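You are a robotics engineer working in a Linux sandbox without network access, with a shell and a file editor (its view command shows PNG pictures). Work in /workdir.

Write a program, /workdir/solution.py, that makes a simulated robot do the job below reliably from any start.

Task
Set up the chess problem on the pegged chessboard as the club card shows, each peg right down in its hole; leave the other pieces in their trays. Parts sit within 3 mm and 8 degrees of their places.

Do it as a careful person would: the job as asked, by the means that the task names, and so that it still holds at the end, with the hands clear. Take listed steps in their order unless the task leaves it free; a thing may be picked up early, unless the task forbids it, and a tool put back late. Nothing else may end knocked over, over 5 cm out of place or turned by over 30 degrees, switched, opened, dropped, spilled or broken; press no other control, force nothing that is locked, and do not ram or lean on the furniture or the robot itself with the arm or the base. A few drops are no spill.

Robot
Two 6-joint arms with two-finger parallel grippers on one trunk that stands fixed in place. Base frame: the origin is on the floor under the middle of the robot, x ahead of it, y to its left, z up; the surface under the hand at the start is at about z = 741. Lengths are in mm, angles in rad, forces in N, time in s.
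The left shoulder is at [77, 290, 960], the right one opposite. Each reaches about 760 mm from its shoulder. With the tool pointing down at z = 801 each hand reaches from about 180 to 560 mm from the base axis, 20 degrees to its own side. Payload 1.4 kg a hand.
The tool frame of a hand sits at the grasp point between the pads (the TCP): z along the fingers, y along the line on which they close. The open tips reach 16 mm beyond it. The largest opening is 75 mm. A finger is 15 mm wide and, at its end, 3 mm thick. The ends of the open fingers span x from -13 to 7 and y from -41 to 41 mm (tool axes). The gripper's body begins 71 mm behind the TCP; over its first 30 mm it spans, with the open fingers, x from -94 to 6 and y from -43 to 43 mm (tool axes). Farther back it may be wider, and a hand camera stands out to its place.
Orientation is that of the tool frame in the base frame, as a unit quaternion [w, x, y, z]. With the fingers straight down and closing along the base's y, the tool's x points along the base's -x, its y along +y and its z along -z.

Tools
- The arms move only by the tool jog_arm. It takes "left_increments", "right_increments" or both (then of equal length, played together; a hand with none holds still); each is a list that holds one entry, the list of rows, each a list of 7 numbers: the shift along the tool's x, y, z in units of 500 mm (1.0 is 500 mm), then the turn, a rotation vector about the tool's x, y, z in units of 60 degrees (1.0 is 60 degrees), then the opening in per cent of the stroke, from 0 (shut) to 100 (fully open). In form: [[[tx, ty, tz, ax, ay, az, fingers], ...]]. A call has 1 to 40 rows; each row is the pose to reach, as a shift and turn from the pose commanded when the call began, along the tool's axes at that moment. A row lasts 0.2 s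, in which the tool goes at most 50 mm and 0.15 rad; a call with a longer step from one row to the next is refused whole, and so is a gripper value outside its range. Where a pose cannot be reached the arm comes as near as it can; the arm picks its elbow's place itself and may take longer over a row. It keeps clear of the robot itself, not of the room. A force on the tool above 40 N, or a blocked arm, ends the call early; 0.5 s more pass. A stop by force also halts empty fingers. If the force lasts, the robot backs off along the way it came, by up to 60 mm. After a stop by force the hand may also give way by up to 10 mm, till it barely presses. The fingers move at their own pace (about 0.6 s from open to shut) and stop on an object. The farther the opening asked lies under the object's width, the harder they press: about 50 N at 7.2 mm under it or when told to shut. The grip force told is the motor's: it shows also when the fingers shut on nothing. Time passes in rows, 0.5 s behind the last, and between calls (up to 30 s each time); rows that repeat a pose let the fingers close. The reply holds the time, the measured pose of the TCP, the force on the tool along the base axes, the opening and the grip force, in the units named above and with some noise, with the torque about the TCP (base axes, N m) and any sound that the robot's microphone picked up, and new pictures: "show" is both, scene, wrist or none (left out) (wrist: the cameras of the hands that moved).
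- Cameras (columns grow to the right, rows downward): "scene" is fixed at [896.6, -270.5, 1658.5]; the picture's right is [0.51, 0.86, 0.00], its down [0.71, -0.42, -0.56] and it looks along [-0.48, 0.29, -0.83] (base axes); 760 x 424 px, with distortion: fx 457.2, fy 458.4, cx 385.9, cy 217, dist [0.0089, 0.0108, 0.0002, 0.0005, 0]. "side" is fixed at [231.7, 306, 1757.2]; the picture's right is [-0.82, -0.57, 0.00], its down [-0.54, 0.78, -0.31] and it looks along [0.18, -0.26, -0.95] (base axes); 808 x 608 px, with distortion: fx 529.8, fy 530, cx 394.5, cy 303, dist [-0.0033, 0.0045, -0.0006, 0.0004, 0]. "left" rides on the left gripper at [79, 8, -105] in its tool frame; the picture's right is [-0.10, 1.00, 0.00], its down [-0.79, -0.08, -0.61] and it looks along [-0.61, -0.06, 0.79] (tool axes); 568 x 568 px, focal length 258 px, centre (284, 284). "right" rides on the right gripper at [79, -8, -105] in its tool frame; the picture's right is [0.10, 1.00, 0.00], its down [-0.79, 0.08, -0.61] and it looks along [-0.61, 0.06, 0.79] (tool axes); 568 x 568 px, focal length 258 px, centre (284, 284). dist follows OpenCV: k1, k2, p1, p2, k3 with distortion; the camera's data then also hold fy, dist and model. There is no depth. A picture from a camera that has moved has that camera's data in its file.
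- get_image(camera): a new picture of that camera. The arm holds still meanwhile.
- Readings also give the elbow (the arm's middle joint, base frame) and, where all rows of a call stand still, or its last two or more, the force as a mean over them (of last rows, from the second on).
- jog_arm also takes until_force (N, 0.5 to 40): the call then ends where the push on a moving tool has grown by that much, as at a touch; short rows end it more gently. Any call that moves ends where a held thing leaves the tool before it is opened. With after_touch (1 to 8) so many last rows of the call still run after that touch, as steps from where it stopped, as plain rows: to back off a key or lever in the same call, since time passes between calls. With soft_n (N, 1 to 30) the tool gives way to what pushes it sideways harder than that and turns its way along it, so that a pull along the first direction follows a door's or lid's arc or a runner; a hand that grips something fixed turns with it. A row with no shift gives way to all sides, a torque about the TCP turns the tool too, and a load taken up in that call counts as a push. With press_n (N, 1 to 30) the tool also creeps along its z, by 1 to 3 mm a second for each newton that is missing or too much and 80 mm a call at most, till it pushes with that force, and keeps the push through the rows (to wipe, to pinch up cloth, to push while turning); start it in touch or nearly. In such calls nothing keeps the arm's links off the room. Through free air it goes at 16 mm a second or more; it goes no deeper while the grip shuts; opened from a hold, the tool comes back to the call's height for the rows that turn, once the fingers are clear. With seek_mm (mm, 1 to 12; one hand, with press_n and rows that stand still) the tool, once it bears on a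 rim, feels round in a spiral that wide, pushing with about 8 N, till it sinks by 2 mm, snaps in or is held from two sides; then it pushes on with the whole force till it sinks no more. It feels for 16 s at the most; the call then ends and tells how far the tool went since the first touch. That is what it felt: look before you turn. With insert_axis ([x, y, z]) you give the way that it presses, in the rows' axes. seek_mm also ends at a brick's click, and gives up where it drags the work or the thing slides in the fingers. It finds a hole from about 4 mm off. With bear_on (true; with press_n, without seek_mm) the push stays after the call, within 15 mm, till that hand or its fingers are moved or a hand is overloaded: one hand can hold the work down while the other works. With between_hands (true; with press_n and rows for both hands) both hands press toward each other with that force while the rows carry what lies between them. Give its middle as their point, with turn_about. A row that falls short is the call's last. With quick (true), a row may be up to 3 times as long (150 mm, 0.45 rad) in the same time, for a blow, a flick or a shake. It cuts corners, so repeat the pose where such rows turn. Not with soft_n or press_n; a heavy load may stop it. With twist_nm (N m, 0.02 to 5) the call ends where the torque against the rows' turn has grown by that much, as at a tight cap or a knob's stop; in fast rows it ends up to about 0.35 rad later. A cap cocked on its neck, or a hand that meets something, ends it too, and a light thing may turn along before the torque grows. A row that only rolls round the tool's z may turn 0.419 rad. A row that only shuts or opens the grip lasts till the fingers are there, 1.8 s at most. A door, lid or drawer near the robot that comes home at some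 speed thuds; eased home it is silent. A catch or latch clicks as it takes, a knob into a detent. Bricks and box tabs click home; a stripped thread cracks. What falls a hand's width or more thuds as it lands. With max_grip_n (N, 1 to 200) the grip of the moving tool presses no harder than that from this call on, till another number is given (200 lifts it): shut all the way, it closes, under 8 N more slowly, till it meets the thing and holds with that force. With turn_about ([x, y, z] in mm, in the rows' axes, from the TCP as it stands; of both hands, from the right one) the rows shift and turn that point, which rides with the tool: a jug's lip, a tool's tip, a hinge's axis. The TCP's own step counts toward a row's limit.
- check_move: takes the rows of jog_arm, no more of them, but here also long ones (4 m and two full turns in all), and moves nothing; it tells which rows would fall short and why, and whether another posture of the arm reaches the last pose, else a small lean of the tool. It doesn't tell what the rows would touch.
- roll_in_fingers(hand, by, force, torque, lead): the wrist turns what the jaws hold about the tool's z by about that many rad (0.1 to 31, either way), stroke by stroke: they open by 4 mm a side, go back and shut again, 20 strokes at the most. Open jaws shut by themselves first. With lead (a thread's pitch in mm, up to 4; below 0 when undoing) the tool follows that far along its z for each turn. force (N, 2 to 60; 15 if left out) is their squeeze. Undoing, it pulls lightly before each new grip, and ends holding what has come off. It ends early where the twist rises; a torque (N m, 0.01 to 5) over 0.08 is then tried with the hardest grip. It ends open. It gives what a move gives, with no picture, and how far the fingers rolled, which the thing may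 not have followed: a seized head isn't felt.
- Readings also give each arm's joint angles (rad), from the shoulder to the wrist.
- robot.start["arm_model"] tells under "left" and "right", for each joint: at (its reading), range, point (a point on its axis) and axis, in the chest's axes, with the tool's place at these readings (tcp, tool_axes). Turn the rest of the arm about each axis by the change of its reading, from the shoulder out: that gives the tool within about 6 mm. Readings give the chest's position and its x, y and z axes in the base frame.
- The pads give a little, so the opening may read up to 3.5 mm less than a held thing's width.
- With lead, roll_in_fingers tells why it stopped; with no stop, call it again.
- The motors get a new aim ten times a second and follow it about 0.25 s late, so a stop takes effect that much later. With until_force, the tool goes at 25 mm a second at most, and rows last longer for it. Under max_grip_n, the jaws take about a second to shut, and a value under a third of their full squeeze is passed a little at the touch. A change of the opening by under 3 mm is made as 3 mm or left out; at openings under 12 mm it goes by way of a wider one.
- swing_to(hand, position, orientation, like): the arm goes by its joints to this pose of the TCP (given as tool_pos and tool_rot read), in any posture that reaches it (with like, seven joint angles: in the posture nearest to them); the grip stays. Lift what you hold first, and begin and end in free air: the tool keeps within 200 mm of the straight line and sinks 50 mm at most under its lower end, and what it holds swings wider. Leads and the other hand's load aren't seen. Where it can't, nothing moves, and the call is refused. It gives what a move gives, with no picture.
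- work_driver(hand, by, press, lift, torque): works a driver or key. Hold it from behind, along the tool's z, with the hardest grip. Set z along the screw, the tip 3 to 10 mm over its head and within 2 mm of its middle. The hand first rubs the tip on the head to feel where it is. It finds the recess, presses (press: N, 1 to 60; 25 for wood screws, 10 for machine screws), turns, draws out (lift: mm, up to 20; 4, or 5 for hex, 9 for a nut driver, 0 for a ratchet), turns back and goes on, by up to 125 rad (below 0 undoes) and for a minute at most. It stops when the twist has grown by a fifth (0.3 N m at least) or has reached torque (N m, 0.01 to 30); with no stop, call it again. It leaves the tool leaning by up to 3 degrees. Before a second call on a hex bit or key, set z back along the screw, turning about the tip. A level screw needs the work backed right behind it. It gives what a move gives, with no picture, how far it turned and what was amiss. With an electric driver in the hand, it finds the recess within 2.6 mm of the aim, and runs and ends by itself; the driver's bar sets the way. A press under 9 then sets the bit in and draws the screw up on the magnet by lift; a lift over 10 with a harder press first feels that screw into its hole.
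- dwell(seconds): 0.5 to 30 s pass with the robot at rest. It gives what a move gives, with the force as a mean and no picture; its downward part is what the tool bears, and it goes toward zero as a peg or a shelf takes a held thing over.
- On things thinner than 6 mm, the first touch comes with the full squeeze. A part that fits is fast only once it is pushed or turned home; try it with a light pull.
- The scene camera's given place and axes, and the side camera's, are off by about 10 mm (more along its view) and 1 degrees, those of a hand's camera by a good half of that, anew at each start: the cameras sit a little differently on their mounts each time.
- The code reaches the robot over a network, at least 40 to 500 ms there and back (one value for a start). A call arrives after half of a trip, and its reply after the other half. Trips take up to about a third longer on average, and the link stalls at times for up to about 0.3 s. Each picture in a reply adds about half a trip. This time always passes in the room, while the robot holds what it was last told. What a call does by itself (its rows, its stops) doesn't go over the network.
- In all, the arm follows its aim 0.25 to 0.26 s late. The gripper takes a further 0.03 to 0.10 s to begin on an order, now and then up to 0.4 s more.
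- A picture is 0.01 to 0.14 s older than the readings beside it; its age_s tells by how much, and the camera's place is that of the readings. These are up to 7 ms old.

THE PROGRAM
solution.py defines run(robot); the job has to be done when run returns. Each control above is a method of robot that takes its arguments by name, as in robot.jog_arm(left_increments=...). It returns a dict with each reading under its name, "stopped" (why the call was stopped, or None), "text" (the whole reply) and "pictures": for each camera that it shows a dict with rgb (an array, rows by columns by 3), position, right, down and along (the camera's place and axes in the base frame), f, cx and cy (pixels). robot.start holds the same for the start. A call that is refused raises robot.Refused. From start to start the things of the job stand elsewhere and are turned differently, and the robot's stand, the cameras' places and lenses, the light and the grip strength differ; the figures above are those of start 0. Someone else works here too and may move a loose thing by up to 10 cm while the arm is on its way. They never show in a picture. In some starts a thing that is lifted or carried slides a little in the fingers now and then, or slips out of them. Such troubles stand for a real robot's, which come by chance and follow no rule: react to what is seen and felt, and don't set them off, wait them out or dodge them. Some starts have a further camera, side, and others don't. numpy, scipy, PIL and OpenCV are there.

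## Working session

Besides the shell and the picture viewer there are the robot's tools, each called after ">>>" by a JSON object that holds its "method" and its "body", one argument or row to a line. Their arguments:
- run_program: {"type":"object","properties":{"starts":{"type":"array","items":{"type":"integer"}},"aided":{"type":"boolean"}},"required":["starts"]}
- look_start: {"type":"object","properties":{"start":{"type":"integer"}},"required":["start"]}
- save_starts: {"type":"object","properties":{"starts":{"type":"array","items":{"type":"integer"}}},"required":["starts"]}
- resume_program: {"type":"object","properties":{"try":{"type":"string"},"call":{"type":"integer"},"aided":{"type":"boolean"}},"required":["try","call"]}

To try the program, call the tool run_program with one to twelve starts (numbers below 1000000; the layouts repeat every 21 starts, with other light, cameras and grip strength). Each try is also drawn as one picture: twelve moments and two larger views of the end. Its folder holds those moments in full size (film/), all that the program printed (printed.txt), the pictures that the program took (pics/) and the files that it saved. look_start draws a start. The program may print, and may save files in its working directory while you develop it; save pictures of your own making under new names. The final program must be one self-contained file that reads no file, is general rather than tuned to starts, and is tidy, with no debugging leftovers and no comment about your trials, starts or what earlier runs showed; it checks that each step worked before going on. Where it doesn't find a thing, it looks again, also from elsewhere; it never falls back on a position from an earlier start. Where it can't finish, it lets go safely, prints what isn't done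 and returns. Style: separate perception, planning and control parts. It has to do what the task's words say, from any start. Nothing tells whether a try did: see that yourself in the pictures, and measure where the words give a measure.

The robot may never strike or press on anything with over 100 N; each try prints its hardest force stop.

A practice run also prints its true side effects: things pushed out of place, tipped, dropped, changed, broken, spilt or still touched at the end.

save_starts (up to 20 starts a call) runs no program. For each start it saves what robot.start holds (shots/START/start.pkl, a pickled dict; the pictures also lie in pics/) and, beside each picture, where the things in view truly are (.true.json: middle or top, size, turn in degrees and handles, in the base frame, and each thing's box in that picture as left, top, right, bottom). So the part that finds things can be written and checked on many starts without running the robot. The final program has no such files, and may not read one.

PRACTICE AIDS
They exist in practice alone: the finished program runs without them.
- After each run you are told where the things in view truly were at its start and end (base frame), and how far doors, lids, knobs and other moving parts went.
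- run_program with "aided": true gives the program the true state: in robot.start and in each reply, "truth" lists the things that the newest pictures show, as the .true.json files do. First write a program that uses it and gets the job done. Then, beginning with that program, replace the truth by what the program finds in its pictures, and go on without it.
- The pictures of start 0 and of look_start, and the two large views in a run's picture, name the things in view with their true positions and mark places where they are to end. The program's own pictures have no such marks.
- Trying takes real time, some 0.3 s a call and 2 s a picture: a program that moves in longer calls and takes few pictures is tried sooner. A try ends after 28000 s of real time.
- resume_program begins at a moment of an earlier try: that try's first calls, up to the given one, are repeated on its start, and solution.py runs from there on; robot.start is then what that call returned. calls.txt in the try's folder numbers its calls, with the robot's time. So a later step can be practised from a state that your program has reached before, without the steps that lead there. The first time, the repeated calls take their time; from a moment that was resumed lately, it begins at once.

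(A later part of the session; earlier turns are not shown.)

```bash
cd /workdir; cat src/b_things.py src/g_scene.py
```

```text
# The open left gripper's outline as its camera sees it (tool frame), how each corner follows
# the opening, and the corners at which a sharp edge to the next one begins.
GRIPPER_CORNERS = np.array([
    [6.3, -62.33, -65.41], [6.3, -62.2, -52.7], [6.3, -44.74, -10.89], [6.3, -40.05, 16.0],
    [6.3, -37.38, 16.0], [-4.89, -37.38, 16.0], [-17.58, -37.55, 2.76], [-55.01, -40.2, -37.84],
    [-1.38, -15.13, -68.75], [-1.19, -3.19, -68.86], [6.3, 2.5, -74.58], [6.3, 2.44, -68.06],
    [6.3, 6.12, -62.39], [6.3, 25.05, -62.42], [-44.89, 39.36, -27.56], [-17.58, 37.55, 2.76],
    [-4.89, 37.38, 16.0], [6.3, 37.38, 16.0], [6.3, 40.05, 16.0], [6.3, 44.74, -10.89],
    [6.3, 60.4, -48.82], [6.3, 60.54, -53.16], [6.3, 60.57, -68.12]])
GRIPPER_TRAVEL = np.array([-0.5] * 8 + [0.0] * 2 + [0.5] * 13)
GRIPPER_EDGES = np.array([0, 1, 2, 3, 4, 5, 6, 8, 10, 12, 14, 15, 16, 17, 18, 19, 21])


def gripper_outline(hand, opening):
    return (GRIPPER_CORNERS + np.outer(GRIPPER_TRAVEL * (opening - FULL_OPENING), EY)) * [1, SIDE[hand], 1]


# ======================================================================================
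# The things of the job. The frames of board and trays lie on the table, under their middles.
# ======================================================================================

TABLE = 741.0  # All heights count from the table; what it differs from this goes into the arms' errors.
SQUARE, BOARD_HALF, BOARD_TOP = 30.0, 140.0, 22.0
TRAY_HALF = np.array([130.0, 155.0])
TRAY_FLOOR, RIM_TOP, RIM_WIDTH = 5.0, 10.7, 4.0
RIM_OUTLINE = 9.0  # The height at which the outline of the rounded rim is seen.
RACK_MIDDLE, RACK_HALF, RACK_TOP = np.array([0.0, -30.0]), np.array([90.0, 65.0]), 17.0
RACK_HOLES = lattice([-60, 0, 60], [-65, 5], [RACK_TOP])
HOLE_RADIUS, PEG_LENGTH = 3.2, 10.0
COLOURS = ("white", "black")
SQUARES = [file + rank for file in "abcdefgh" for rank in "12345678"]


def box(middle, half, top):
    """The low and high corner of a box that stands on the table."""
    return np.r_[np.subtract(middle, half), 0.0], np.r_[np.add(middle, half), top]


def tray_boxes(rim_top):
    """A tray's floor, its rack and the four sides of its rim."""
    return [box([0, 0], TRAY_HALF, TRAY_FLOOR), box(RACK_MIDDLE, RACK_HALF, RACK_TOP)] + [
        box(way * (TRAY_HALF - RIM_WIDTH / 2), np.where(way, RIM_WIDTH / 2, TRAY_HALF), rim_top)
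        for way in np.array([[1, 0], [-1, 0], [0, 1], [0, -1]])]


BOARD_BOX, SOLID_TRAY, SEEN_TRAY = box([0, 0], BOARD_HALF, BOARD_TOP), tray_boxes(RIM_TOP), tray_boxes(RIM_OUTLINE)


def ball_profile(middle, radius, start):
    angles = np.linspace(np.arcsin((start - middle) / radius), 1.4, 9)
    return list(zip(middle + radius * np.sin(angles), radius * np.cos(angles)))


class Shape:
    """A kind of piece. Its frame sits at the peg's tip, with z up its axis. It is turned to a
    profile of (height, radius); slabs of (half thickness, [(height, x)]) are added to that."""

    FOOT = [(0, 1.4), (3, 2.9), (10, 2.9), (10.01, 9.5), (14, 9.5)]

    def __init__(self, kind, profile, slabs=()):
        self.kind, self.profile, self.round = kind, np.array(self.FOOT + profile, float), not slabs
        edges = np.diff(self.profile, axis=0)
        hollow = 1 + np.flatnonzero(edges[:-1, 0] * edges[1:, 1] > edges[:-1, 1] * edges[1:, 0])
        circle = about(UP, np.arange(28) * np.pi / 14)[:, :, 0] * 1.004
        self.parts = [np.vstack([radius * circle + height * UP for height, radius in self.profile[first:last + 1]])
                      for first, last in zip(np.r_[0, hollow], np.r_[hollow, len(edges)])]
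        self.parts += [np.array([[x, y, height] for height, x in outline for y in (-half, half)], float)
                       for half, outline in slabs]
        self.corners = np.vstack(self.parts)
        self.firsts = np.cumsum([0] + [len(part) for part in self.parts])
        self.length = self.corners[:, 2].max()
        self.rolls = [0.0] if self.round else np.arange(30, 360, 60) * DEG

    @cached_property
    def _faces(self):
        return [np.unique(ConvexHull(part).equations.round(4), axis=0) for part in self.parts]

    def contains(self, points):
        return np.any([(points @ faces[:, :3].T + faces[:, 3]).max(-1) < 0 for faces in self._faces], axis=0)

    @cached_property
    def filling(self):
        """Points a millimetre apart all through the piece."""
        points = lattice(np.arange(-11, 12), np.arange(-10, 11), np.arange(0.5, self.length))
        return points[self.contains(points)]

    @cached_property
    def balls(self):
        """Balls along the axis that hold the piece."""
        heights = np.linspace(3, self.length - 3, int(self.length / 6))
        return np.array([[0, 0, height, 1 + norm(self.filling[np.abs(self.filling[:, 2] - height) < 3, :2]).max()]
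                         for height in heights])

    @cached_property
    def resting_tilt(self):
        """How far the axis is from the vertical when the piece lies on its flank."""
        head = self.corners[self.corners[:, 2] > 25]
        return np.pi / 2 + np.arctan((9.5 - head[:, 1]) / (head[:, 2] - 14)).min()

    def width_at(self, height):
        """The width that pads meet round a height."""
        return 2 * norm(self.filling[np.abs(self.filling[:, 2] - height) < 6, :2]).max()

    @cached_property
    def _distances(self):
        outside = np.ones((31, 31, int(self.length) + 8), bool)
        outside[tuple((self.filling + [15, 15, 3.5]).round().astype(int).T)] = False
        return np.where(outside, ndimage.distance_transform_edt(outside) - 0.4,
                        0.6 - ndimage.distance_transform_edt(~outside))

    def gap(self, points):
        """How far points lie outside the piece; below zero inside it."""
        cells = points + [15, 15, 3.5]
        inner = np.clip(cells, 0, np.array(self._distances.shape) - 1)
        gap = norm(cells - inner)
        near = gap < 20
        gap[near] += ndimage.map_coordinates(self._distances, inner[near].T, order=1)
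        gap[~near] += 4
        return gap


SHAPES = {shape.kind: shape for shape in (
    Shape("king", [(16, 7.4), (40, 4.6), (42, 7.5), (44, 4.8), (55, 7.3), (57, 3), (57.2, 1.8), (62, 1.8),
                   (62.1, 3.4), (65.5, 3.4), (65.6, 1.8), (69, 1.8)]),
    Shape("queen", [(16, 7.3), (39, 4.1), (40.7, 7.2), (42.7, 4.2), (54.8, 8.1), (55.7, 3)]
          + ball_profile(57.8, 2.4, 56.3)),
    Shape("bishop", [(16, 7.0), (33, 3.8), (34.7, 6.8), (36.5, 3.8), (39, 5.5), (41.5, 6.0), (45, 4.8)]
          + ball_profile(51.2, 2.0, 49.9)),
    Shape("rook", [(16, 7.4), (34, 5.8), (35.5, 8.1), (42.5, 8.1), (45.8, 7.7)]),
    Shape("pawn", [(16, 6.5), (25.3, 3.6), (26.8, 5.8)] + ball_profile(33.4, 6.0, 28.3)),
    Shape("knight", [(16, 7.6), (19.3, 7.0)],
          [(4.0, [(19.3, 5.2), (48.8, 1.0), (48.8, 0), (41, -6), (31, -8), (19.3, -6.4)]),
           (3.4, [(45, 2.2), (36, 9.8), (33, 8.6), (32.3, 5.5), (38, 1)])]))}
# ======================================================================================
# Perception: all that is known of the table.
# ======================================================================================

class Eye:
    """A hand's camera: turns its pictures into views and learns where the hand truly is."""

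    def __init__(self, hand, picture, reading):
        self.hand, self.errors = hand, ArmErrors(hand)
        self.mount = self.given_mount = inverse(reading) @ self._given_pose(picture)

    @staticmethod
    def _given_pose(picture):
        axes = np.array([picture[name] for name in ("right", "down", "along")]).T
        return pose(rotation(turn_of(axes)), picture["position"])

    def view(self, picture, opening):
        reading = self._given_pose(picture) @ inverse(self.given_mount)
        return View(picture, self.hand, reading, opening, self.errors.true_pose(reading), self.mount)

    def locate(self, view, landmarks):
        """Corrects the view's pose by landmarks and learns from it; tells if that worked."""
        found = register(view, landmarks, self.errors.doubt(view.reading))
        if found is not None:
            self.errors.learn(view.reading, *found)
        return found is not None

    def locate_afresh(self, view, board):
        """The same by a search for the board, however far off the view's pose is."""
        seen = Board.search(view)
        if seen is not None:
            view.tool = board.frame @ inverse(seen) @ view.tool
        return seen is not None and self.locate(view, [board])


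class Scene:
    def __init__(self):
        self.problem = {}  # For each square of the card, its piece's colour and kind.
        self.forget()

    def forget(self):
        self.board, self.trays, self.pieces = None, [], []
        self.lost = []  # Pieces that are no longer where they were last seen.
        self.failed_poses = []  # Tool poses at which something went wrong.

    def marks(self):
        """Points of board and trays by which a camera finds its place."""
        return np.vstack([landmark.marks for landmark in [self.board] + self.trays])

    def landmarks_near(self, point):
        """The two nearest of board and trays."""
        landmarks = self.trays + [self.board] * (self.board is not None)
        return sorted(landmarks, key=lambda landmark: norm(level(landmark.frame[:3, 3] - point)))[:2]

    def solids(self, of_tray):
        """The frames of board and trays, each with the boxes that it is made of."""
        boards = [(self.board.frame, [BOARD_BOX])] if self.board else []
        return boards + [(tray.frame, of_tray) for tray in self.trays]

    def ground_gap(self, points, stretch=1.0):
        """How far points lie from the table, the board and the trays; below zero inside them.
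        Heights count by a stretch more than level distances."""
        gap = stretch * (points[..., 2] - TABLE)
        for frame, boxes in self.solids(SOLID_TRAY):
            local = into(frame, points)
            near = (np.abs(local[..., 0]) < 190) & (np.abs(local[..., 1]) < 205) & (local[..., 2] < 100)
            (x, y, z), least = local[near].T.copy(), gap[near]
            for low, high in boxes if len(least) else ():
                beyond = np.array([np.maximum(low[0] - x, x - high[0]), np.maximum(low[1] - y, y - high[1]),
                                   stretch * (z - high[2])])
                least = np.minimum(least, np.sqrt(np.sum(np.maximum(beyond, 0)**2, 0)) + np.minimum(beyond.max(0), 0))
            gap[near] = least
        return gap

    def hides(self, eye, points):
        """Which points lie behind or in the board or a tray."""
        hidden = np.zeros(len(points), bool)
        for frame, boxes in self.solids(SEEN_TRAY):
            local = into(frame, points)
            if len(points) and np.abs(local[0]).max() < 230:
                low, high = np.swapaxes(boxes, 0, 1)[:, :, None]
                hidden |= behind_box(into(frame, eye), local, low + 0.4, high - 0.4).any(0)
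        return hidden

    def is_seated(self, piece):
        return any(piece.sits_in(self.board.hole(square)) for square in SQUARES)

    def lose(self, piece):
        if piece in self.pieces:
            self.pieces.remove(piece)
        self.lost.append(piece)

    def refit_tray(self, views, tray):
        """Measures a tray anew and takes the pieces in it to have gone with it; tells if it was seen."""
        seen = Tray(tray.frame)
        if not views or seen.fit(views) < 0.45:
            return False
        for piece in self.pieces + self.lost:
            if tray.gap(piece.middle) < 0:
                piece.frame = seen.frame @ inverse(tray.frame) @ piece.frame
        tray.frame = seen.frame
        return True

    def sighted(self, views, piece, height=PEG_LENGTH):
        """A resting piece as the views show it, and the share of its outline that lies on edges."""
        return Tracker(self, views, piece).follow(piece, piece.at(height), np.eye(3), Tracker.AT_REST)

    def lose_vanished(self, views, spot):
        """Gives up the loose pieces round a spot whose places the views show empty; tells if any."""
        vanished = []
        for piece in self.pieces:
            if norm(piece.middle - spot) < 190 and not self.is_seated(piece):
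                core, others, votes = piece.core, balls_of(set(self.pieces) - {piece}), []
                for view in views:
                    in_sight = (view.shows(core) & (norm(core - view.eye) > 70) & ~self.hides(view.eye, core - 2 * UP)
                                & ~behind_balls(view.eye, core, others))
                    votes.extend(sample(evidence_in(view, self)[piece.colour], view.project(core[in_sight])))
                if len(votes) > 6 and np.mean(votes) < -0.45 and self.sighted(views, piece)[1] < 0.42:
                    vanished.append(piece)
        for piece in vanished:
            self.lose(piece)
        return bool(vanished)

    def refit(self, views, piece):
        """Measures a piece anew, or gives it up if no piece of its kind is there."""
        study = Study(self, views, piece.colour, [other for other in self.pieces if other is not piece])
        seen = study.identify(study.on_edges(piece, views), 1.12)
        if seen is None or seen.name != piece.name:
            self.lose(piece)
        else:
            vars(piece).update(vars(seen))

    def check_seat(self, views, piece, hole):
        """Tells if a piece sits right down in a hole; if not, it is given up."""
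        home = standing_in(piece, hole)
        seen, agreement = Tracker(self, views, home).follow(home, hole, np.eye(3), Tracker.IN_HOLE)
        if agreement < Tracker.GOOD_FIT or not seen.sits_in(hole):
            self.lose(piece)
            return False
        piece.frame = standing_in(seen, hole).frame
        return True

    def search(self, views, spots, afresh=False):
        """Searches some spots of the table for the lost pieces, or what else is in their places;
        or, afresh, for all loose pieces."""
        places = [lost.middle for lost in self.lost]
        for colour in COLOURS:
            known = [piece for piece in self.pieces if not afresh or piece.colour != colour or self.is_seated(piece)]
            shapes = [shape for shape in SHAPES.values()
                      if afresh or any(piece.name == (colour, shape.kind) for piece in self.lost)]
            for piece in Study(self, views, colour, known).search(spots, shapes) if shapes else ():
                former = [lost for lost in self.lost if lost.name == piece.name]
                if former:
                    self.lost.remove(min(former, key=lambda lost: norm(lost.middle - piece.middle)))
                if former or afresh or any(norm(place - piece.middle) < 30 for place in places):
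                    self.pieces = [other for other in self.pieces if piece.gap(other.core).min() > 0] + [piece]
```

```bash
cd /workdir; cat src/i_paths.py; cat dev/q64.py dev/q65.py dev/ex_seq.py; cat build.sh; cat dev/lib.py
```

```text
# ======================================================================================
# Planning: ways and viewpoints.
# ======================================================================================

OVER_ANY_PIECE = 105.0  # The TCP's height at which the fingers clear even a piece not yet seen.


def straight(start, end, step, turn=0.12):
    """Poses along the straight way to the end, at most a step (mm) and a turn apart."""
    twist = twist_between(start, end)
    count = int(max(norm(twist[:3]) / step, norm(twist[3:]) / turn)) + 1
    return twisted(start, np.arange(1, count + 1)[:, None] / count * twist)


def plan_way(room, start, end, balls, margin):
    """True tool poses from start to end: by the joints, and only as high as it takes to clear
    everything by the margin. None if there is no such way."""
    first, last = (room.joints(tool)[0] for tool in (start, end))
    count = 2 + int(max(norm(end[:3, 3] - start[:3, 3]) / 12, np.abs(last - first).max() / 0.05))
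    way = room.eye.errors.true_pose(tool_at(room.hand, np.linspace(first, last, count)))
    way[0], way[-1] = start, end
    way = room.within_width(way, balls, margin + 1)
    lifts, blocked = np.zeros(count), np.ones(count, bool)
    while blocked.any():
        if lifts.max() > 200:
            return None
        lacking = margin - room.gap(shifted(way, np.outer(lifts, UP))[blocked], balls)
        lifts[blocked] += np.where(lacking > 0, np.clip(lacking, 3, 20), 0)
        blocked[blocked] = lacking > 0
    apart = np.abs(np.subtract.outer(np.arange(count), np.arange(count)))
    way = shifted(way, np.outer((lifts - 5 * np.maximum(apart - 1, 0)).max(1), UP))
    way = room.within_reach(way)
    if room.joints(way[1:])[1].min() < 0 or room.gap(way, balls).min() < margin / 2:
        return None
    return np.concatenate([way, end[None]])


def way_out(room, tool, balls):
    """The short straight shift along which a hand gains the most room."""
    shifts = 35 * BALL_CORNERS[BALL_CORNERS[:, 2] >= 0]
    gaps = sum(room.gap(shifted(tool, share * shifts), balls) for share in (0.15, 0.3, 0.6, 1.0))
    return shifts[np.argmax(gaps + 20 * np.minimum(room.joints(shifted(tool, shifts))[1], 2))]


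def overviews(hand):
    """Tool poses high over the table, from the hand's own side inward; then further ones."""
    return [mirrored(hand, pose(facing(heading * DEG, tilt * DEG), [x, y, TABLE + height]))
            for x, y, height, heading, tilt in (
                (420, 310, 280, 10, 18), (425, 200, 280, -8, 18), (430, 100, 265, -22, 22), (450, 0, 230, -40, 30),
                (500, 60, 180, -30, 25), (520, 180, 230, 0, 25), (480, 300, 250, -20, 22), (360, 180, 250, 0, 8))]


def viewpoints(room, target, distance, margin, aside=0.0):
    """Reachable, free tool poses from which the camera sees a target clear of the fingers, by
    some angle aside from the picture's middle."""
    radial = bearing(target - shoulder(room.hand))
    heading, tilt, pitch = lattice(np.arange(-120, 121, 15), np.arange(-30, 56, 10), [8, 22]).T * DEG
    axes = facing(radial + heading, tilt)
    rays = facing(radial + heading, tilt + pitch) @ [0, np.sin(aside), np.cos(aside)]
    tools = pose(axes, target - distance * rays - axes @ room.eye.mount[:3, 3])
    tools = tools[room.joints(tools)[1] > 15]
    return tools[room.gap(tools, hand_balls(room.hand, FULL_OPENING)) > margin] if len(tools) else tools


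def best_viewpoint(room, target, distance, heading, elevation, near):
    """Of the viewpoints, the one that looks most nearly along a heading and down by an elevation
    and is soon reached from the pose `near`; from farther off if need be."""
    for extra in (0, 30, 60, 100, 160):
        tools = viewpoints(room, target, distance + extra, 25.0)
        tools = tools[tools[:, 2, 3] > TABLE + OVER_ANY_PIECE]
        if len(tools):
            rays = target - (tools @ room.eye.mount)[:, :3, 3]
            effort = np.abs(joints_for(room.hand, tools)[0] - joints_for(room.hand, near)[0]).max(1)
            return tools[np.argmin(angle_between(rays, facing(heading, np.pi / 2 - elevation)[:, 2]) + 0.08 * effort)]
    return None


def best_lookout(room, piece, other_eye, cover):
    """The viewpoint with the best sight of an upright piece: past the other pieces and a cover of
    balls, with no piece of its colour behind it, and across the sight line of another eye."""
    target, marks = piece.at(15.0), piece.at([8.0, 15.0, 22.0, 29.0])
    tools = np.concatenate([viewpoints(room, target, distance, 40.0, aside * DEG)
                            for distance in (190, 230, 280, 340, 420) for aside in (0, -25, 25)])
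    if not len(tools):
        return None
    rays = (tools @ room.eye.mount)[:, :3, 3] - target
    alike = [other for other in room.pieces if other.colour == piece.colour]
    hidden = np.maximum(behind_balls(target + rays, marks, np.vstack([cover, balls_of(room.pieces)]) + [0, 0, 0, 2]),
                        0.5 * behind_balls(target - rays, marks, balls_of(alike) + [0, 0, 0, 5])).mean(-1)
    across = np.sin(angle_between(rays, other_eye - target))
    return tools[np.argmin(2 * hidden + 2 * (1 - across) + norm(rays) / 250 + 4 * (unit(rays)[:, 2] - 0.52)**2
                           + shortfall(room.marks_seen(tools), 0, 15))]
from lib import *
import collections
o=collections.defaultdict(list)
for f in sorted(glob.glob('/workdir/seq/*_02[89]_*.pk')):
    for s in pickle.load(open(f,'rb')):
        if len(s['views'])==2 and s['c'] is not None:
            p=Piece(s['fit']['piece'][0],SHAPES[s['fit']['piece'][1]],s['old']);z=s['c'][2]-p.shape.length/2-TABLE-BOARD_TOP
            o[str(p),'high' if z>8 else 'over' if z>-1.5 else 'in' if z>-8.5 else 'home'].append([norm((p.middle-s['c'])[:2]),(p.middle-s['c'])[2],angle_between(p.axis,UP)/DEG-s['t']['tilt'],s['ag']])
print(s['t'])
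for k in sorted(o):
    x=np.array(o[k]);print(k,len(x),'mean',x.mean(0),'xy>2',(x[:,0]>2).sum(),'z>2',(abs(x[:,1])>2).sum(),'tilt>4',(abs(x[:,2])>4).sum())
from lib import *
ims=[]
for f in sorted(glob.glob('/workdir/seq/white_pawn_02[89]_*.pk')):
    k=0
    for s in pickle.load(open(f,'rb')):
        if len(s['views'])==2 and s['c'] is not None and k<1:
            p=Piece(s['fit']['piece'][0],SHAPES[s['fit']['piece'][1]],s['old'])
            if abs((p.middle-s['c'])[2])>2 or abs(angle_between(p.axis,UP)/DEG-s['t']['tilt'])>4:
                k+=1;print(f[13:],s['n'],p.middle-s['c'],round(angle_between(p.axis,UP)/DEG),s['t']['tilt'])
                for v in views_of(s['views']):ims+=[crop(v,s['c'],[],30,200),crop(v,s['c'],[p],30,200)]
while len(ims)%8:ims.append(ims[0]*0)
cv2.imwrite('/workdir/v/z.png',np.vstack([np.hstack(ims[k:k+8]) for k in range(0,len(ims),8)])[...,::-1])
"collects the sequences of held fits of each setting-in"
from lib import *
import collections,re
os.makedirs('/workdir/seq',exist_ok=True)
for run in sys.argv[1:]:
    run=os.path.basename(run)
    R=records(run);V={r['n']:r for r in R if r['kind']=='view'};G=collections.defaultdict(list);FT={};TT={};SC={};sc=None;C={r['call']:r for r in R if r['kind']=='call'}
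    for r in R:
        if r['kind']=='scene':sc=r
        for t in (r.get('reply') or {}).get('truth') or []:
            if 'chessboard' in t['name']:FT={**FT,t['name']:t}
        if r['kind']=='fit' and r['spreads'][0]>r['spreads'][1]*1.2:G[r['call']].append(r);TT[r['call']]=FT;SC[r['call']]=sc
    notes=[(int(l[1:l.index(']')]),l) for l in open(f'/workdir/runs/{run}/notes.txt') if re.match(r'\[\d+\]',l)]
    plans=[n for n,l in notes if ' PLAN ' in l]+[10**6];ups=[n for n,l in notes if 'stand up' in l]
    for a,b in zip(plans,plans[1:]):
        seq=[];last=None
        for n in [n for n in G if a<n<=b]:
            g=G[n];r=g[0];vs=[V.get(k) for k in r['views']];S=scene_of([SC[n]]);p=Piece(r['piece'][0],SHAPES[r['piece'][1]],r['prior'])
            if None in vs:break
            ts=[t for v in vs for t in v['truth'] or [] if t['name']==f'{p.colour} pegged {p.shape.kind}'];c=t=None
            if ts:
                t=min(ts,key=lambda t:norm(to_world(S,TT[n],t['centre'])-p.middle));c=to_world(S,TT[n],t['centre'])
                if norm(c-p.middle)>15:c=t=None
            k=int(np.argmax([x['agree']-.12*angle_between(x['piece'][2][:3,2],p.axis) for x in g]))
            seq.append(dict(n=n,fit=r,old=g[k]['piece'][2],ag=g[k]['agree'],views=[dict(v,truth=None) for v in vs],c=c,t=t,up=last in ups,scene=SC[n]));last=n
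        if any(len(s['views'])==2 for s in seq):pickle.dump(seq,open(f'/workdir/seq/{p.colour}_{p.shape.kind}_{run}_{a}.pk','wb'))
#!/bin/bash
# build.sh [extra dev files]
cd /workdir
python - "$@" <<'P'
import glob,sys
s='\n\n\n'.join(open(f).read().strip('\n') for f in sorted(glob.glob('src/[a-z]_*.py')))+'\n'
for f in sys.argv[1:]: s+=open('dev/'+f+'.py').read()+'\n'
open('solution.py','w').write(s);compile(s,'solution.py','exec');print(len(s.splitlines()),'lines')
P
import glob,pickle,time,sys,os
for _f in sorted(glob.glob('/workdir/src/[a-z]_*.py')): exec(compile(open(_f).read(),_f,'exec'))
from common import load,truth,save,grid
np.set_printoptions(precision=2,suppress=True,linewidth=200)
def rd(l,h):
    T=tool_at(h,np.delete(np.array(l[h+'_joint angles'],float),2));T[:3,3]=l[h+'_tool_pos'];return T
def mkview(l,h,mount=None,err=None):
    p=l['pictures'][h];T=rd(l,h)
    if mount is None: mount=inverse(T)@pose(rotation(turn_of(np.array([p['right'],p['down'],p['along']]).T)),p['position'])
    return View(p,h,T,l[h+'_grip_width'],T if err is None else err.true_pose(T),mount)
def records(run):
    out=[]
    with open(f'/workdir/runs/{run}/log.pk','rb') as f:
        while True:
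            try: out.append(pickle.load(f))
            except (EOFError,pickle.UnpicklingError): return out
def views_of(R):
    V=[]
    for r in R:
        if r['kind']=='view':
            v=View(dict(rgb=r['rgb'],f=r['f'],cx=r['rgb'].shape[1]/2,cy=r['rgb'].shape[0]/2),r['hand'],r['reading'],r['opening'],r['tool'],r['mount'])
            if r.get('mask') is not None:v.unmasked=np.unpackbits(r['mask']).reshape(v.rgb.shape[:2])
            v.tag=r['tag'];v.n=r['n'];v.located=r['located'];v.truth=r['truth'];V.append(v)
    return V
def scene_of(R):
    r=[r for r in R if r['kind']=='scene'][0];S=Scene();S.board=Board(r['board']);S.trays=sorted([Tray(f) for f in r['trays']],key=lambda t:t.frame[1,3]);return S
def true_frame(t): return pose(about(UP, t['yaw'] * DEG), [*t['centre'][:2], t['foot_top_z'][0]])
def furniture_truth(R):
    T={}
    for r in R:
        for t in (r.get('reply') or {}).get('truth') or []:
            if 'chessboard' in t['name'] or 'chessmen' in t['name']:T.setdefault(t['name'],t)
    return T
def to_world(scene,T,centre):
    names = [n for n in ('pegged chessboard', 'white chessmen tray', 'black chessmen tray') if n in T]
    n = min(names, key=lambda n: norm(np.subtract(T[n]['centre'], centre)))
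    F = scene.board.frame if 'board' in n else scene.trays['white' in n].frame
    return out_of(F @ inverse(true_frame(T[n])), centre)
def gam(im,g=.7): return (255*(np.clip(im,0,255)/255)**g).astype('u1')
def crop(v,c,pieces=(),half=45,size=200,ev=None):
    u=v.project(c);h=half*v.focal/max(into(v.camera,c)[2],30);z=size/2/h;M=np.array([[z,0,size/2-z*u[0]],[0,z,size/2-z*u[1]]])
    src=gam(v.rgb) if ev is None else np.dstack([(127+127*v.evidence[ev]).astype('u1')]*3)
    im=cv2.warpAffine(src,M,(size,size),flags=cv2.INTER_CUBIC)
    for p in pieces:
        for a in v.project(p.outline(v)[0])*z+M[:,2]:cv2.circle(im,tuple(a.round().astype(int).tolist()),0,(0,255,0) if ev is None else (255,0,0),-1)
    return im
class _NoRobot:
    class Refused(Exception):pass
def state(path):
    st=pickle.load(open('/workdir/runs/'+path+'.pk','rb'));c=Crew.__new__(Crew);S=c.scene=Scene()
    S.board=Board(st['board']);S.trays=[Tray(f) for f in st['trays']];S.pieces=[Piece(a,SHAPES[k],f) for a,k,f in st['pieces']];c.arms={};S.problem=st['extra']['problem'];S.failed_poses=st['extra'].get('failed',[])
    for h,d in st['arms'].items():
        a=c.arms[h]=Arm.__new__(Arm);a.robot=_NoRobot();a.hand=h
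        a.command,a.aim,a.reading,a.opening=d['command'],d['aim'],d['reading'],d['opening']
        e=a.eye=Eye.__new__(Eye);e.hand=h;e.mount=d['mount'];e.given_mount=d['given'];e.errors=ArmErrors(h);vars(e.errors).update(d['err'])
    return c,st
```

```bash
cd /workdir; cat runs/031_start228/printed.txt; ls runs/031_start228; cat dev/q61.py dev/q63.py dev/q62.py; head -c 1500 runs/031_start228/calls.txt
```

```text
Looking again, as the white pawn isn't seen sitting in its hole.
Looking again, as the left arm stopped short (stopped in row 3 (left hand): the force on the tool passed its limit at 40 N (the readings are from after the stop); the commanded pose is now the measured one).
Looking again, as the white pawn isn't found.
Looking again, as there is no way for the black pawn to h7.
Looking again, as there is no way for the black pawn to h7.
Looking again, as there is no way for the black pawn to h7.
Looking again, as there is no way for the black pawn to g7.
Looking again, as there is no way for the black pawn to g7.
Looking again, as there is no way for the black pawn to g7.
Looking again, as the left arm stopped short (stopped in row 5 (left hand): the held thing left the tool; the commanded pose is now the measured one).
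Looking again, as the right arm stopped short (stopped in row 3 (right hand): the held thing left the tool; the commanded pose is now the measured one).
Looking again, as the left arm stopped short (stopped in row 4 (left hand): the held thing left the tool; the commanded pose is now the measured one).
Looking again, as the white pawn isn't found.
Looking again, as the black king isn't found.
Looking again, as the black king isn't found.
Looking again, as the black king isn't found.
Looking again, as the left arm stopped short (stopped in row 6 (left hand): the held thing left the tool; the commanded pose is now the measured one).
Looking again, as the left arm stopped short (stopped in row 5 (left hand): the held thing left the tool; the commanded pose is now the measured one).
Looking again, as the black king isn't found.
Looking again, as the black king isn't found.
Looking again, as the black king isn't found.
Looking again, as the left arm stopped short (stopped in row 3 (left hand): the held thing left the tool; the commanded pose is now the measured one).
Looking again, as the left arm stopped short (stopped in row 2 (left hand): the held thing left the tool; the commanded pose is now the measured one).
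Looking again, as the left arm stopped short (stopped in row 3 (left hand): the held thing left the tool; the commanded pose is now the measured one).
Looking again, as the left arm stopped short (stopped in row 3 (left hand): the held thing left the tool; the commanded pose is now the measured one).
Looking again, as the left arm stopped short (stopped in row 3 (left hand): the held thing left the tool; the commanded pose is now the measured one).
Looking again, as the left arm stopped short (stopped in row 1 (left hand): the held thing left the tool; the commanded pose is now the measured one).
Looking again, as the white pawn isn't found.
Not done: no black king is seen on h8, no white pawn is seen on g2, no white king is seen on g1.
calls.txt
film
film.png
pics
printed.txt
solution.py
from lib import *
import json
d='/workdir/runs/031_start228/pics/'
def pic(n):
    p=json.load(open(d+n+'.json'));p['rgb']=cv2.imread(d+n+'.png')[...,::-1].copy();return p
names=sorted([os.path.basename(f)[:-4] for f in glob.glob(d+'*.png')],key=lambda f:int(f.split('_')[0]))
c,st=state('029_start123/state_84')
E={}
S=Scene()
for h in HANDS:
    e=E[h]=Eye.__new__(Eye);e.hand=h;e.errors=ArmErrors(h);e.mount=e.given_mount=c.arms[h].eye.given_mount
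    V=[e.view(pic(n),75.) for n in [n for n in names if n.endswith(h) and n[:3]!='000'][:4]]
    e.mount=measure_mount(V)
    for v in V:v.mount=e.mount
    seen=[f for f in map(Board.search,V) if f is not None]
    S.board=S.board or Board(set_level(seen[-1]))
    print(h,[e.locate_afresh(v,S.board) for v in V])
hole=S.board.hole('g2');B=S.board.frame[:3,:3]
V={}
for n in names:
    k=int(n.split('_')[0]);h=n.split('_')[1]
    if 480<k<666:
        op=11.5 if h=='left' and 600<k<635 else 24 if k in(637,657,659,664) else 75.
        v=V[k]=E[h].view(pic(n),op);T0=v.tool;ok=E[h].locate(v,[S.board])
        if k>600:
            b=hand_balls(h,op);g=S.ground_gap(out_of(v.tool,b[:,:3]))-b[:,3]
            print(n,ok,'tool',(v.tool[:3,3]-hole)@B,'read',(v.reading[:3,3]-hole)@B,'corr',(v.tool-T0)[:3,3]@B,'tilt %.1f roll %.1f'%(-np.arcsin(v.tool[2,0])/DEG,np.arcsin(v.tool[2,1])/DEG),'eye',(v.eye-hole)@B,'gap %.1f'%g.min(),b[g.argmin()])
pickle.dump((S.board.frame,{k:(v.rgb,v.focal,v.hand,v.reading,v.opening,v.tool,v.mount) for k,v in V.items()}),open('/workdir/v/q61.pk','wb'))
for a,b,z in ((605,606,15),(611,612,3),(615,616,3),(618,619,3),(622,623,-4),(633,634,-5),(637,638,-4)):
    V[b].block(placed(V[a].tool,hand_balls('left',V[a].opening),.8))
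    best=None
    for dx in (0,-5,-10):
        p=standing_in(Piece('white',SHAPES['pawn'],np.eye(4)),hole+(10+z)*UP+dx*B[:,0])
        q,ag=Tracker(S,[V[a],V[b]],p).follow(p,p.at(20),np.eye(3),Tracker.ROUGHLY_KNOWN)
        if best is None or ag>best[1]:best=q,ag
    q,ag=best;print(a,'%.2f'%ag,'tip',(q.at(0.)-hole)@B,'head',(q.at(33.)-hole)@B,'axis',q.axis@B/DEG,'head in tool',into(V[a].tool,q.at(33.)))
from lib import *
F,D=pickle.load(open('/workdir/v/q61.pk','rb'));S=Scene();S.board=Board(F);B=F[:3,:3];hole=S.board.hole('g2')
V={k:View(dict(rgb=r,f=f,cx=284,cy=284),h,rd_,op,T,m) for k,(r,f,h,rd_,op,T,m) in D.items()}
ims=[]
for a,b,z in ((605,606,15),(611,612,3),(618,619,3),(622,623,-4),(633,634,-6),(637,638,-8)):
    V[b].block(placed(V[a].tool,hand_balls('left',V[a].opening),.8))
    fw=unit(level(hole-V[a].eye));res=[]
    for lean in (0,7,14,21):
      for dx in ((0,-4,-8) if a<637 else (-8,-12)):
        p=standing_in(Piece('white',SHAPES['pawn'],np.eye(4)),hole+(10+z)*UP+dx*(fw if a<637 else B[:,0]));p=p.moved(np.r_[0,0,0,np.cross(UP,fw)*lean*DEG],p.at(0.))
        q,ag=Tracker(S,[V[a],V[b]],p).follow(p,p.at(20),np.eye(3),.6*Tracker.ROUGHLY_KNOWN)
        q,ag=Tracker(S,[V[a],V[b]],p).follow(q,q.at(20),np.eye(3),.3*Tracker.ROUGHLY_KNOWN)
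        res.append((ag,q))
    res.sort(key=lambda r:-r[0])
    for ag,q in res[:7:3]:print(a,'%.2f'%ag,'tip',(q.at(0.)-hole)@B,'head',(q.at(33.)-hole)@B,'lean %.1f'%(q.axis@fw/DEG),'head in tool',into(V[a].tool,q.at(33.)))
    q=res[0][1]
    ims+=[crop(V[k],q.middle,ps,42,330) for k in (a,b) for ps in ([],[q])]
cv2.imwrite('/workdir/v/z.png',np.vstack([np.hstack(ims[k:k+4]) for k in range(4,24,4)])[...,::-1])
from lib import *
import re
out=[]
for run in sorted(glob.glob('/workdir/runs/02[89]_start*')):
    run=os.path.basename(run)
    C={r['call']:r for r in records(run) if r['kind']=='call'}
    notes=open(f'/workdir/runs/{run}/notes.txt').read().splitlines()
    for i,l in enumerate(notes):
        if ' seated ' in l:
            n=int(l[1:l.index(']')])
            # n, n-1 pictures; n-2 rise; n-3 open; n-4,n-5 pictures
            k=n-6;
            while C[k]['name']=='jog_arm':k-=1
            h='left' if 'left_increments' in C[n-3]['kw'] else 'right'
            held=[x for x in notes[:i] if ' held ' in x][-1]
            tip=np.array(re.search(r' tip \[([^\]]*)\]',held).group(1).split(),float)
            cmd=np.zeros(3);seq=[]
            j=k
            while C[j]['name']!='jog_arm':j-=1
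            p0=np.array(C[j]['reply'][h+'_tool_pos']);f0=np.array(C[j]['reply'][h+'_contact_force']);f=f0;p=p0
            for j in range(k+1,n-5):
                r=C[j]['reply'];T=rd(r,h);cmd+=T[:3,:3]@np.array(C[j]['kw'][h+'_increments'][0][-1][:3])*500
                p=T[:3,3];f=np.array(r.get(h+'_mean force',r[h+'_contact_force']));seq.append((cmd.copy(),p-p0,f))
            r=C[n-3]['reply']
            out.append(dict(run=run,n=n,name=' '.join(l.split()[3:5]),k=n-6-k,cmd=cmd,moved=p-p0,f0=f0,f=f,tip=tip,jump=np.array(r[h+'_tool_pos'])-p,f1=np.array(r.get(h+'_mean force',r[h+'_contact_force'])),seq=seq))
pickle.dump(out,open('/workdir/v/q62.pk','wb'))
print(len(out),np.bincount([o['k'] for o in out]))
print('jump',np.percentile([norm(o['jump']) for o in out],[50,80,90,97,100]))
print('tip z',np.percentile([o['tip'][2] for o in out],[0,10,50,80,90,97,100]))
for o in sorted(out,key=lambda o:-o['k'])[:22]:print(o['run'],o['n'],o['name'],o['k'],'cmd',o['cmd'].round(1),'moved',o['moved'].round(1),'f',o['f'].round(),'f1',o['f1'].round(),'tip',o['tip'],'jump',o['jump'].round(1))
1 2.7 s jog_arm
2 5.5 s jog_arm
3 5.7 s get_image
4 7.6 s jog_arm
5 7.8 s get_image
6 9.7 s jog_arm
7 9.8 s get_image
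8 11.8 s jog_arm
9 11.9 s get_image
10 17.2 s jog_arm
11 19.4 s jog_arm
12 19.6 s get_image
13 21.5 s jog_arm
14 21.7 s get_image
15 23.6 s jog_arm
16 23.8 s get_image
17 25.7 s jog_arm
18 25.9 s get_image
19 30.0 s jog_arm
20 30.1 s get_image
21 34.9 s jog_arm
22 39.0 s jog_arm
23 39.1 s get_image
24 43.5 s jog_arm
25 48.3 s jog_arm
26 48.4 s get_image
27 53.5 s jog_arm
28 56.5 s jog_arm
29 56.6 s get_image
30 58.7 s jog_arm
31 58.8 s get_image
32 60.7 s jog_arm
33 60.9 s get_image
34 62.9 s jog_arm
35 63.1 s get_image
36 67.5 s jog_arm
37 67.7 s get_image
38 69.7 s jog_arm
39 69.8 s get_image
40 76.1 s jog_arm
41 76.2 s get_image
42 78.3 s jog_arm
43 78.4 s get_image
44 95.2 s jog_arm
45 98.3 s jog_arm
46 98.5 s get_image
47 100.5 s jog_arm
48 100.7 s get_image
49 102.7 s jog_arm
50 102.8 s get_image
51 104.8 s jog_arm
52 105.0 s get_image
53 108.0 s jog_arm
54 108.2 s get_image
55 110.3 s jog_arm
56 110.4 s get_image
57 112.6 s jog_arm
58 112.7 s get_image
59 114.8 s jog_arm
60 114.9 s get_image
61 147.6 s jog_arm
62 147.8 s get_image
63 149.8 s jog_arm
64 149.9 s get_image
65 153.8 s jog_arm
66 154.0 s get_image
67 157.8 s jog_arm
68 157.9 s get_image
69 169.7 s jog_arm
70 169.8 s get_image
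71 172.6 s jog_arm
72 172.7 s get_image
73 174.6 s jog_arm
74 175.7 s jog_arm
75 177.9 s jog_arm
76 179.0 s jog_arm
77 179.1 s get_image
78 181.8 s jog_arm
79 183.7 s j
```

```bash
cd /workdir; cat dev/hook.py dev/trace.py; cat dev/verify.py; ls seq | wc -l; ls seq | sed 's/_0.*//' | sort | uniq -c; df -h /workdir | tail -1
```

```text
# ---- development hooks ----
import pickle as _pk, time as _time, traceback as _tb
np.set_printoptions(precision=1, suppress=True, linewidth=200)
_LOG = None; _TXT = None; TRUTH = {}; _N = [0]; _PENDING = []
def note(*a):
    print(f'[{_N[0]}]', *a, file=_TXT, flush=True)
def record(kind, **d):
    _pk.dump(dict(kind=kind, call=_N[0], **d), _LOG); _LOG.flush()
def flush_views():
    while _PENDING:
        v = _PENDING.pop(0)
        record('view', n=v.n, rgb=v.rgb, f=v.focal, hand=v.hand, reading=v.reading, opening=v.opening, tool=v.tool, mount=v.mount,
               located=bool(v.located), tag=v.tag, truth=v.truth, mask=np.packbits(v.unmasked>0) if 'unmasked' in vars(v) else None)
class Proxy:
    def __init__(s, robot):
        global _LOG, _TXT
        _LOG = open('log.pk', 'wb'); _TXT = open('notes.txt', 'w'); _N[0] = 0; TRUTH.clear(); del _PENDING[:]
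        s.r = robot; s.start = robot.start; s.Refused = robot.Refused; s.seen(robot.start); s.last = robot.start
    def seen(s, r):
        for t in r.get('truth') or []:
            k = t['name']
            if k == 'black pegged pawn':
                both = [u for u in r['truth'] if u['name'] == k]
                ks = [k + '0', k + '1']
                d = [norm(np.subtract(TRUTH[x]['centre'], t['centre'])) if x in TRUTH else 15 for x in ks]
                k = ks[[u is t for u in both].index(True)] if len(both) == 2 else ks[int(np.argmin(d))]
            TRUTH[k] = dict(t, call=_N[0])
    def __getattr__(s, name):
        def call(**kw):
            if len(_PENDING) > 12: flush_views()
            r = getattr(s.r, name)(**kw); _N[0] += 1; s.seen(r); s.last = r
            record('call', name=name, kw=kw, reply={k: v for k, v in r.items() if k != 'pictures'})
            return r
        return call
TAG = ['']
_look = Arm.look
def _look2(s):
    v = _look(s); v.n = _N[0]; v.tag = TAG[0]; v.truth = s.robot.last.get('truth'); _PENDING.append(v); return v
Arm.look = _look2
def true_frame(t):
    return pose(about(UP, t['yaw'] * DEG), [*t['centre'][:2], t['foot_top_z'][0]])
def to_world(scene, centre):
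    "truth point -> my world, through the nearest landmark"
    names = [n for n in ('pegged chessboard', 'white chessmen tray', 'black chessmen tray') if n in TRUTH]
    n = min(names, key=lambda n: norm(np.subtract(TRUTH[n]['centre'], centre)))
    F = scene.board.frame if 'board' in n else sorted(scene.trays, key=lambda t: t.frame[1, 3])['white' in n].frame
    return out_of(F @ inverse(true_frame(TRUTH[n])), centre)
def snapshot(c, name, **extra):
    flush_views(); S = c.scene
    st = dict(board=S.board.frame, trays=[t.frame for t in S.trays], pieces=[(p.colour, p.shape.kind, p.frame) for p in S.pieces], truth=dict(TRUTH), extra=extra, n=_N[0],
              arms={h: dict(command=a.command, aim=a.aim, reading=a.reading, opening=a.opening, mount=a.eye.mount, given=a.eye.given_mount,
                            err={k: v for k, v in vars(a.eye.errors).items()}) for h, a in c.arms.items()})
    _pk.dump(st, open(f'state_{name}.pk', 'wb'))
def restore(robot, path, cls=None):
    st = _pk.load(open('/workdir/runs/' + path + '.pk', 'rb')); cls = cls or Crew; c = cls.__new__(cls); S = c.scene = Scene()
    S.board = Board(st['board']); S.trays = [Tray(f) for f in st['trays']]; S.pieces = [Piece(a, SHAPES[k], f) for a, k, f in st['pieces']]
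    TRUTH.update(st['truth']); c.arms = {}; _N[0] = st['n']
    for h, d in st['arms'].items():
        a = c.arms[h] = Arm.__new__(Arm); a.robot = robot; a.hand = h
        a.command, a.aim, a.reading, a.opening = d['command'], d['aim'], d['reading'], d['opening']; a.force = np.zeros(3); a.last_shift = np.zeros(3)
        e = a.eye = Eye.__new__(Eye); e.hand = h; e.mount = d['mount']; e.given_mount = d['given']; e.errors = ArmErrors(h); vars(e.errors).update(d['err'])
    record('scene', board=S.board.frame, trays=[t.frame for t in S.trays])
    return c, st['extra']
PROBLEM={'g1':('white','king'),'d5':('white','queen'),'h6':('white','knight'),'g2':('white','pawn'),'h8':('black','king'),'e8':('black','rook'),'g7':('black','pawn'),'h7':('black','pawn')}
CUR={};STAT=[]
def _wrap(cls,name,before=None,after=None):
    f=getattr(cls,name)
    def g(s,*a,**k):
        if before:before(s,*a,**k)
        r=f(s,*a,**k)
        try:
            if after:after(s,r,*a,**k)
        except Exception:note('DEV ERROR',_tb.format_exc()[-300:])
        return r
    setattr(cls,name,g)
def _tr(p):
    ts=[t for k,t in TRUTH.items() if k.startswith(f'{p.colour} pegged {p.shape.kind}')]
    if not ts or 'pegged chessboard' not in TRUTH:return ''
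    S=CUR['job'].scene;t=min(ts,key=lambda t:norm(to_world(S,t['centre'])-p.middle))
    return f"| truth d{p.middle-to_world(S,t['centre'])} tilt {t['tilt']} @{t['call']}"
def _pd(p): return f"{p} {p.middle} tilt {angle_between(p.axis,UP)/DEG:.0f} head {bearing(p.axis)/DEG:.0f} {_tr(p)}"
def _td(T): return f"{T[:3,3]} tilt {-np.arcsin(T[2,0])/DEG:.0f} head {bearing(-T[:3,0])/DEG:.0f} roll {np.arcsin(T[2,1])/DEG:.0f}"
def _tag(t):
    def f(s,*a,**k):TAG[0]=t
    return f
def _loc0(s,v,lm):CUR['T']=v.tool
def _loc(s,r,v,lm):
    d=twist_between(CUR['T'],v.tool)
    if not r or norm(d[:3])>5:note('   locate',v.hand[0],TAG[0],r,d*[1,1,1,57,57,57])
_wrap(Eye,'locate',_loc0,_loc)
def _fol(s,r,piece,pivot,axes,spreads):
    record('fit',views=[v.n for v in s.free],piece=(*piece.name,r[0].frame),prior=piece.frame,pivot=pivot,axes=axes,spreads=spreads,agree=r[1],others=[(*p.name,p.frame) for p in s.scene.pieces]);CUR.setdefault('ag',[]).append(f'{r[1]:.2f}')
_wrap(Tracker,'follow',None,_fol)
def _ag():return '/'.join(CUR.pop('ag',[]))
_wrap(Handler,'_aim_at_piece',_tag('aim'),lambda s,r,*a:note('  aim',_ag(),'shift',r[:3,3]-(s.piece.frame@s.hold.tool)[:3,3],'togo',r[:3,3]-s.arm.tool[:3,3],'lead',s.arm.command[:3,3]-s.arm.reading[:3,3]))
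def _m0(s,*a,**k):CUR['g']=s.grip
def _m(s,r,*a,**k):
    g=CUR['g'];h=s.hold.height;note('  held',_ag(),'open',s.arm.opening,'pivot',s.grip.at(h),'gamma %.0f out %.0f'%(np.arctan2(-s.grip.axis[0],-s.grip.axis[2])/DEG,s.grip.axis[1]/DEG),'dtip',s.grip.at(0)-g.at(0),'tilt %.0f'%(angle_between(s.held.axis,UP)/DEG),('tip %s'%(s.held.at(0)-CUR['hole'])) if TAG[0]=='set' else '',_tr(s.held))
_wrap(Handler,'_measure',_m0,_m)
def _si(s,hole):TAG[0]='set';CUR['hole']=hole
_wrap(Handler,'set_in',_si,lambda s,r,h:note('  seated',_ag(),_pd(s.piece)))
_wrap(Handler,'_come_over',None,lambda s,r,h:note('  over',_td(s.arm.tool)))
_wrap(Handler,'_enter',None,lambda s,r,h:r or (note('  ENTER FAILED'),STAT.append('miss')))
_wrap(Handler,'_stand_up',lambda s,*a:note('  stand up'))
_wrap(Handler,'lay_down',_tag('lay'),lambda s,r,*a:note('  laid',_pd(s.piece)))
_wrap(Handler,'recover',lambda s,*a:note('  RECOVER',_ag(),_sys.exc_info()[1]))
_wrap(Crew,'examine',_tag('examine'));_wrap(Crew,'survey',_tag('survey'))
_wrap(Crew,'find_furniture',_tag('over'),lambda s,r,n:record('scene',board=s.scene.board.frame,trays=[t.frame for t in s.scene.trays]))
def _cr(s,r,c):
    F={q:s._figure(np.mean(p,0)) for q,p in s.patches.items() if p};note('card',len(F),r==PROBLEM,'%.2f'%min([f[1] for f in F.values()]+[9]))
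    if r and r!=PROBLEM:STAT.append('WRONG CARD')
_wrap(Card,'read',None,_cr);_wrap(Crew,'read_card',_tag('card'))
_wrap(Scene,'lose',lambda s,p:note('  LOSE',TAG[0],_pd(p)))
def _s0(s,views,spots,*a,**k):
    CUR['known']=list(s.pieces)
    if s.lost:record('search',views=[v.n for v in views],spots=spots,pieces=[(*p.name,p.frame) for p in s.pieces],lost=[(*p.name,p.frame) for p in s.lost])
_wrap(Scene,'search',_s0,lambda s,r,*a,**k:[note('  found',_pd(p)) for p in s.pieces if p not in CUR['known']])
def _h0(s,router,plan):
    p=router.piece;T=p.frame@plan.hold.tool;k='S' if isinstance(plan,Shove) else 'H' if plan.stop.upright else 'T';STAT.append(k+'p'*bool(plan.hold.height==ON_PEG))
    note(' PLAN',k,_pd(p),f'risk {plan.risk:.1f}',plan.hold.hand,'s',plan.hold.height,f'open {plan.hold.opening:.0f}',_td(T),f'skew {np.arcsin(T[:3,1]@p.axis)/DEG:.0f}','pad',into(T,p.at(plan.hold.height)),'to',plan.stroke if k=='S' else plan.stop.middle)
_wrap(Job,'_handle',_h0)
import sys as _sys
def _a0(s,sq):
    note('ADVANCE',sq,s.steps[sq],'surprises',s.crew.surprises,f'cpu {_time.process_time()-CUR["t0"]:.0f}');flush_views()
    if s.steps[sq]==0:STAT.append(sq+':')
    snapshot(s.crew,str(_N[0]),problem=s.scene.problem,failed=s.scene.failed_poses,steps=dict(s.steps),lost=[(*p.name,p.frame) for p in s.scene.lost])
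    if STAT.count('!')>=LIMIT:raise RuntimeError('too many setbacks')
_wrap(Job,'_advance',_a0)
def _sb(s,msg):Exception.__init__(s,msg);note('SETBACK',msg);STAT.append('!')
Setback.__init__=_sb
_wrap(Job,'__init__',lambda s,r:CUR.update(job=s))
LIMIT=12;RESUME=None
_wrap(Crew,'inspect_board',_tag('inspect'),lambda s,r:(note('inspected',_ag()),STAT.append('inspect')))
_wrap(Job,'take_stock',lambda s:(note('STOCK',s.crew.surprises),STAT.append('stock')))
_run=run
def run(robot):
    robot=Proxy(robot);CUR['t0']=_time.process_time();del STAT[:]
    try:
        if RESUME:
            job=CUR['job']=Job.__new__(Job);job.crew,x=restore(robot,RESUME);job.crew.surprises=0;job.scene=job.crew.scene;job.scene.problem=x['problem'];job.scene.failed_poses=x.get('failed',[]);job.steps=x['steps'];job.scene.lost=[Piece(a,SHAPES[k],f) for a,k,f in x['lost']]
            print(job.work(),job.open_squares());job.clear_hands()
        else:_run(robot)
    except Exception: print(_tb.format_exc()[-150:]);note(_tb.format_exc())
    print(*STAT,f'cpu {_time.process_time()-CUR["t0"]:.0f}');flush_views();record('truth',truth=TRUTH)
def _rt0(s,v,t):CUR['tf']=t.frame
def _rt(s,r,v,t):
    d=twist_between(CUR['tf'],t.frame)[[0,1,5]]*[1,1,57]
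    if not r or np.abs(d*[1,1,3]).max()>1.2:note('  TRAY',r,len(v),d);STAT.append('tray' if r else 'NOTRAY')
_wrap(Scene,'refit_tray',_rt0,_rt);_wrap(Crew,'check_tray',_tag('tray'))
import numpy as np,sys
# per line: start; board x y z turn; wK; wP; wN; wQ; bP; bR; bK; bP
SEAT=dict(K=35.5,P=20.5,N=25.5,Q=31.4,R=24.3)
for line in open(sys.argv[1]):
    f=[np.array(x.split(),float) for x in line.split(';')]
    b=f[1];a=np.radians(b[3]);R=np.array([[np.cos(a),-np.sin(a)],[np.sin(a),np.cos(a)]])
    got=[];off=[];dz=[]
    for n,p in zip('wK wP wN wQ bP bR bK bP'.split(),f[2:]):
        q=(p[:2]-b[:2])@R/30+3.5;k=np.round(q).astype(int)
        got.append(n+'abcdefgh'[k[0]]+str(k[1]+1));off.append(30*np.hypot(*(q-k)));dz.append(p[2]-b[2]-SEAT[n[1]])
    print(int(f[0][0]),'squares right:',sorted(got)==sorted('wKg1 wPg2 wNh6 wQd5 bPg7 bPh7 bRe8 bKh8'.split()),'max off %.1f mm'%max(off),'max height over seat %.1f'%max(dz))
274
     33 black_king
     70 black_pawn
     38 black_rook
     33 white_king
     33 white_knight
     33 white_pawn
     34 white_queen
/dev/vda        252G   41G   41G  50% /
```

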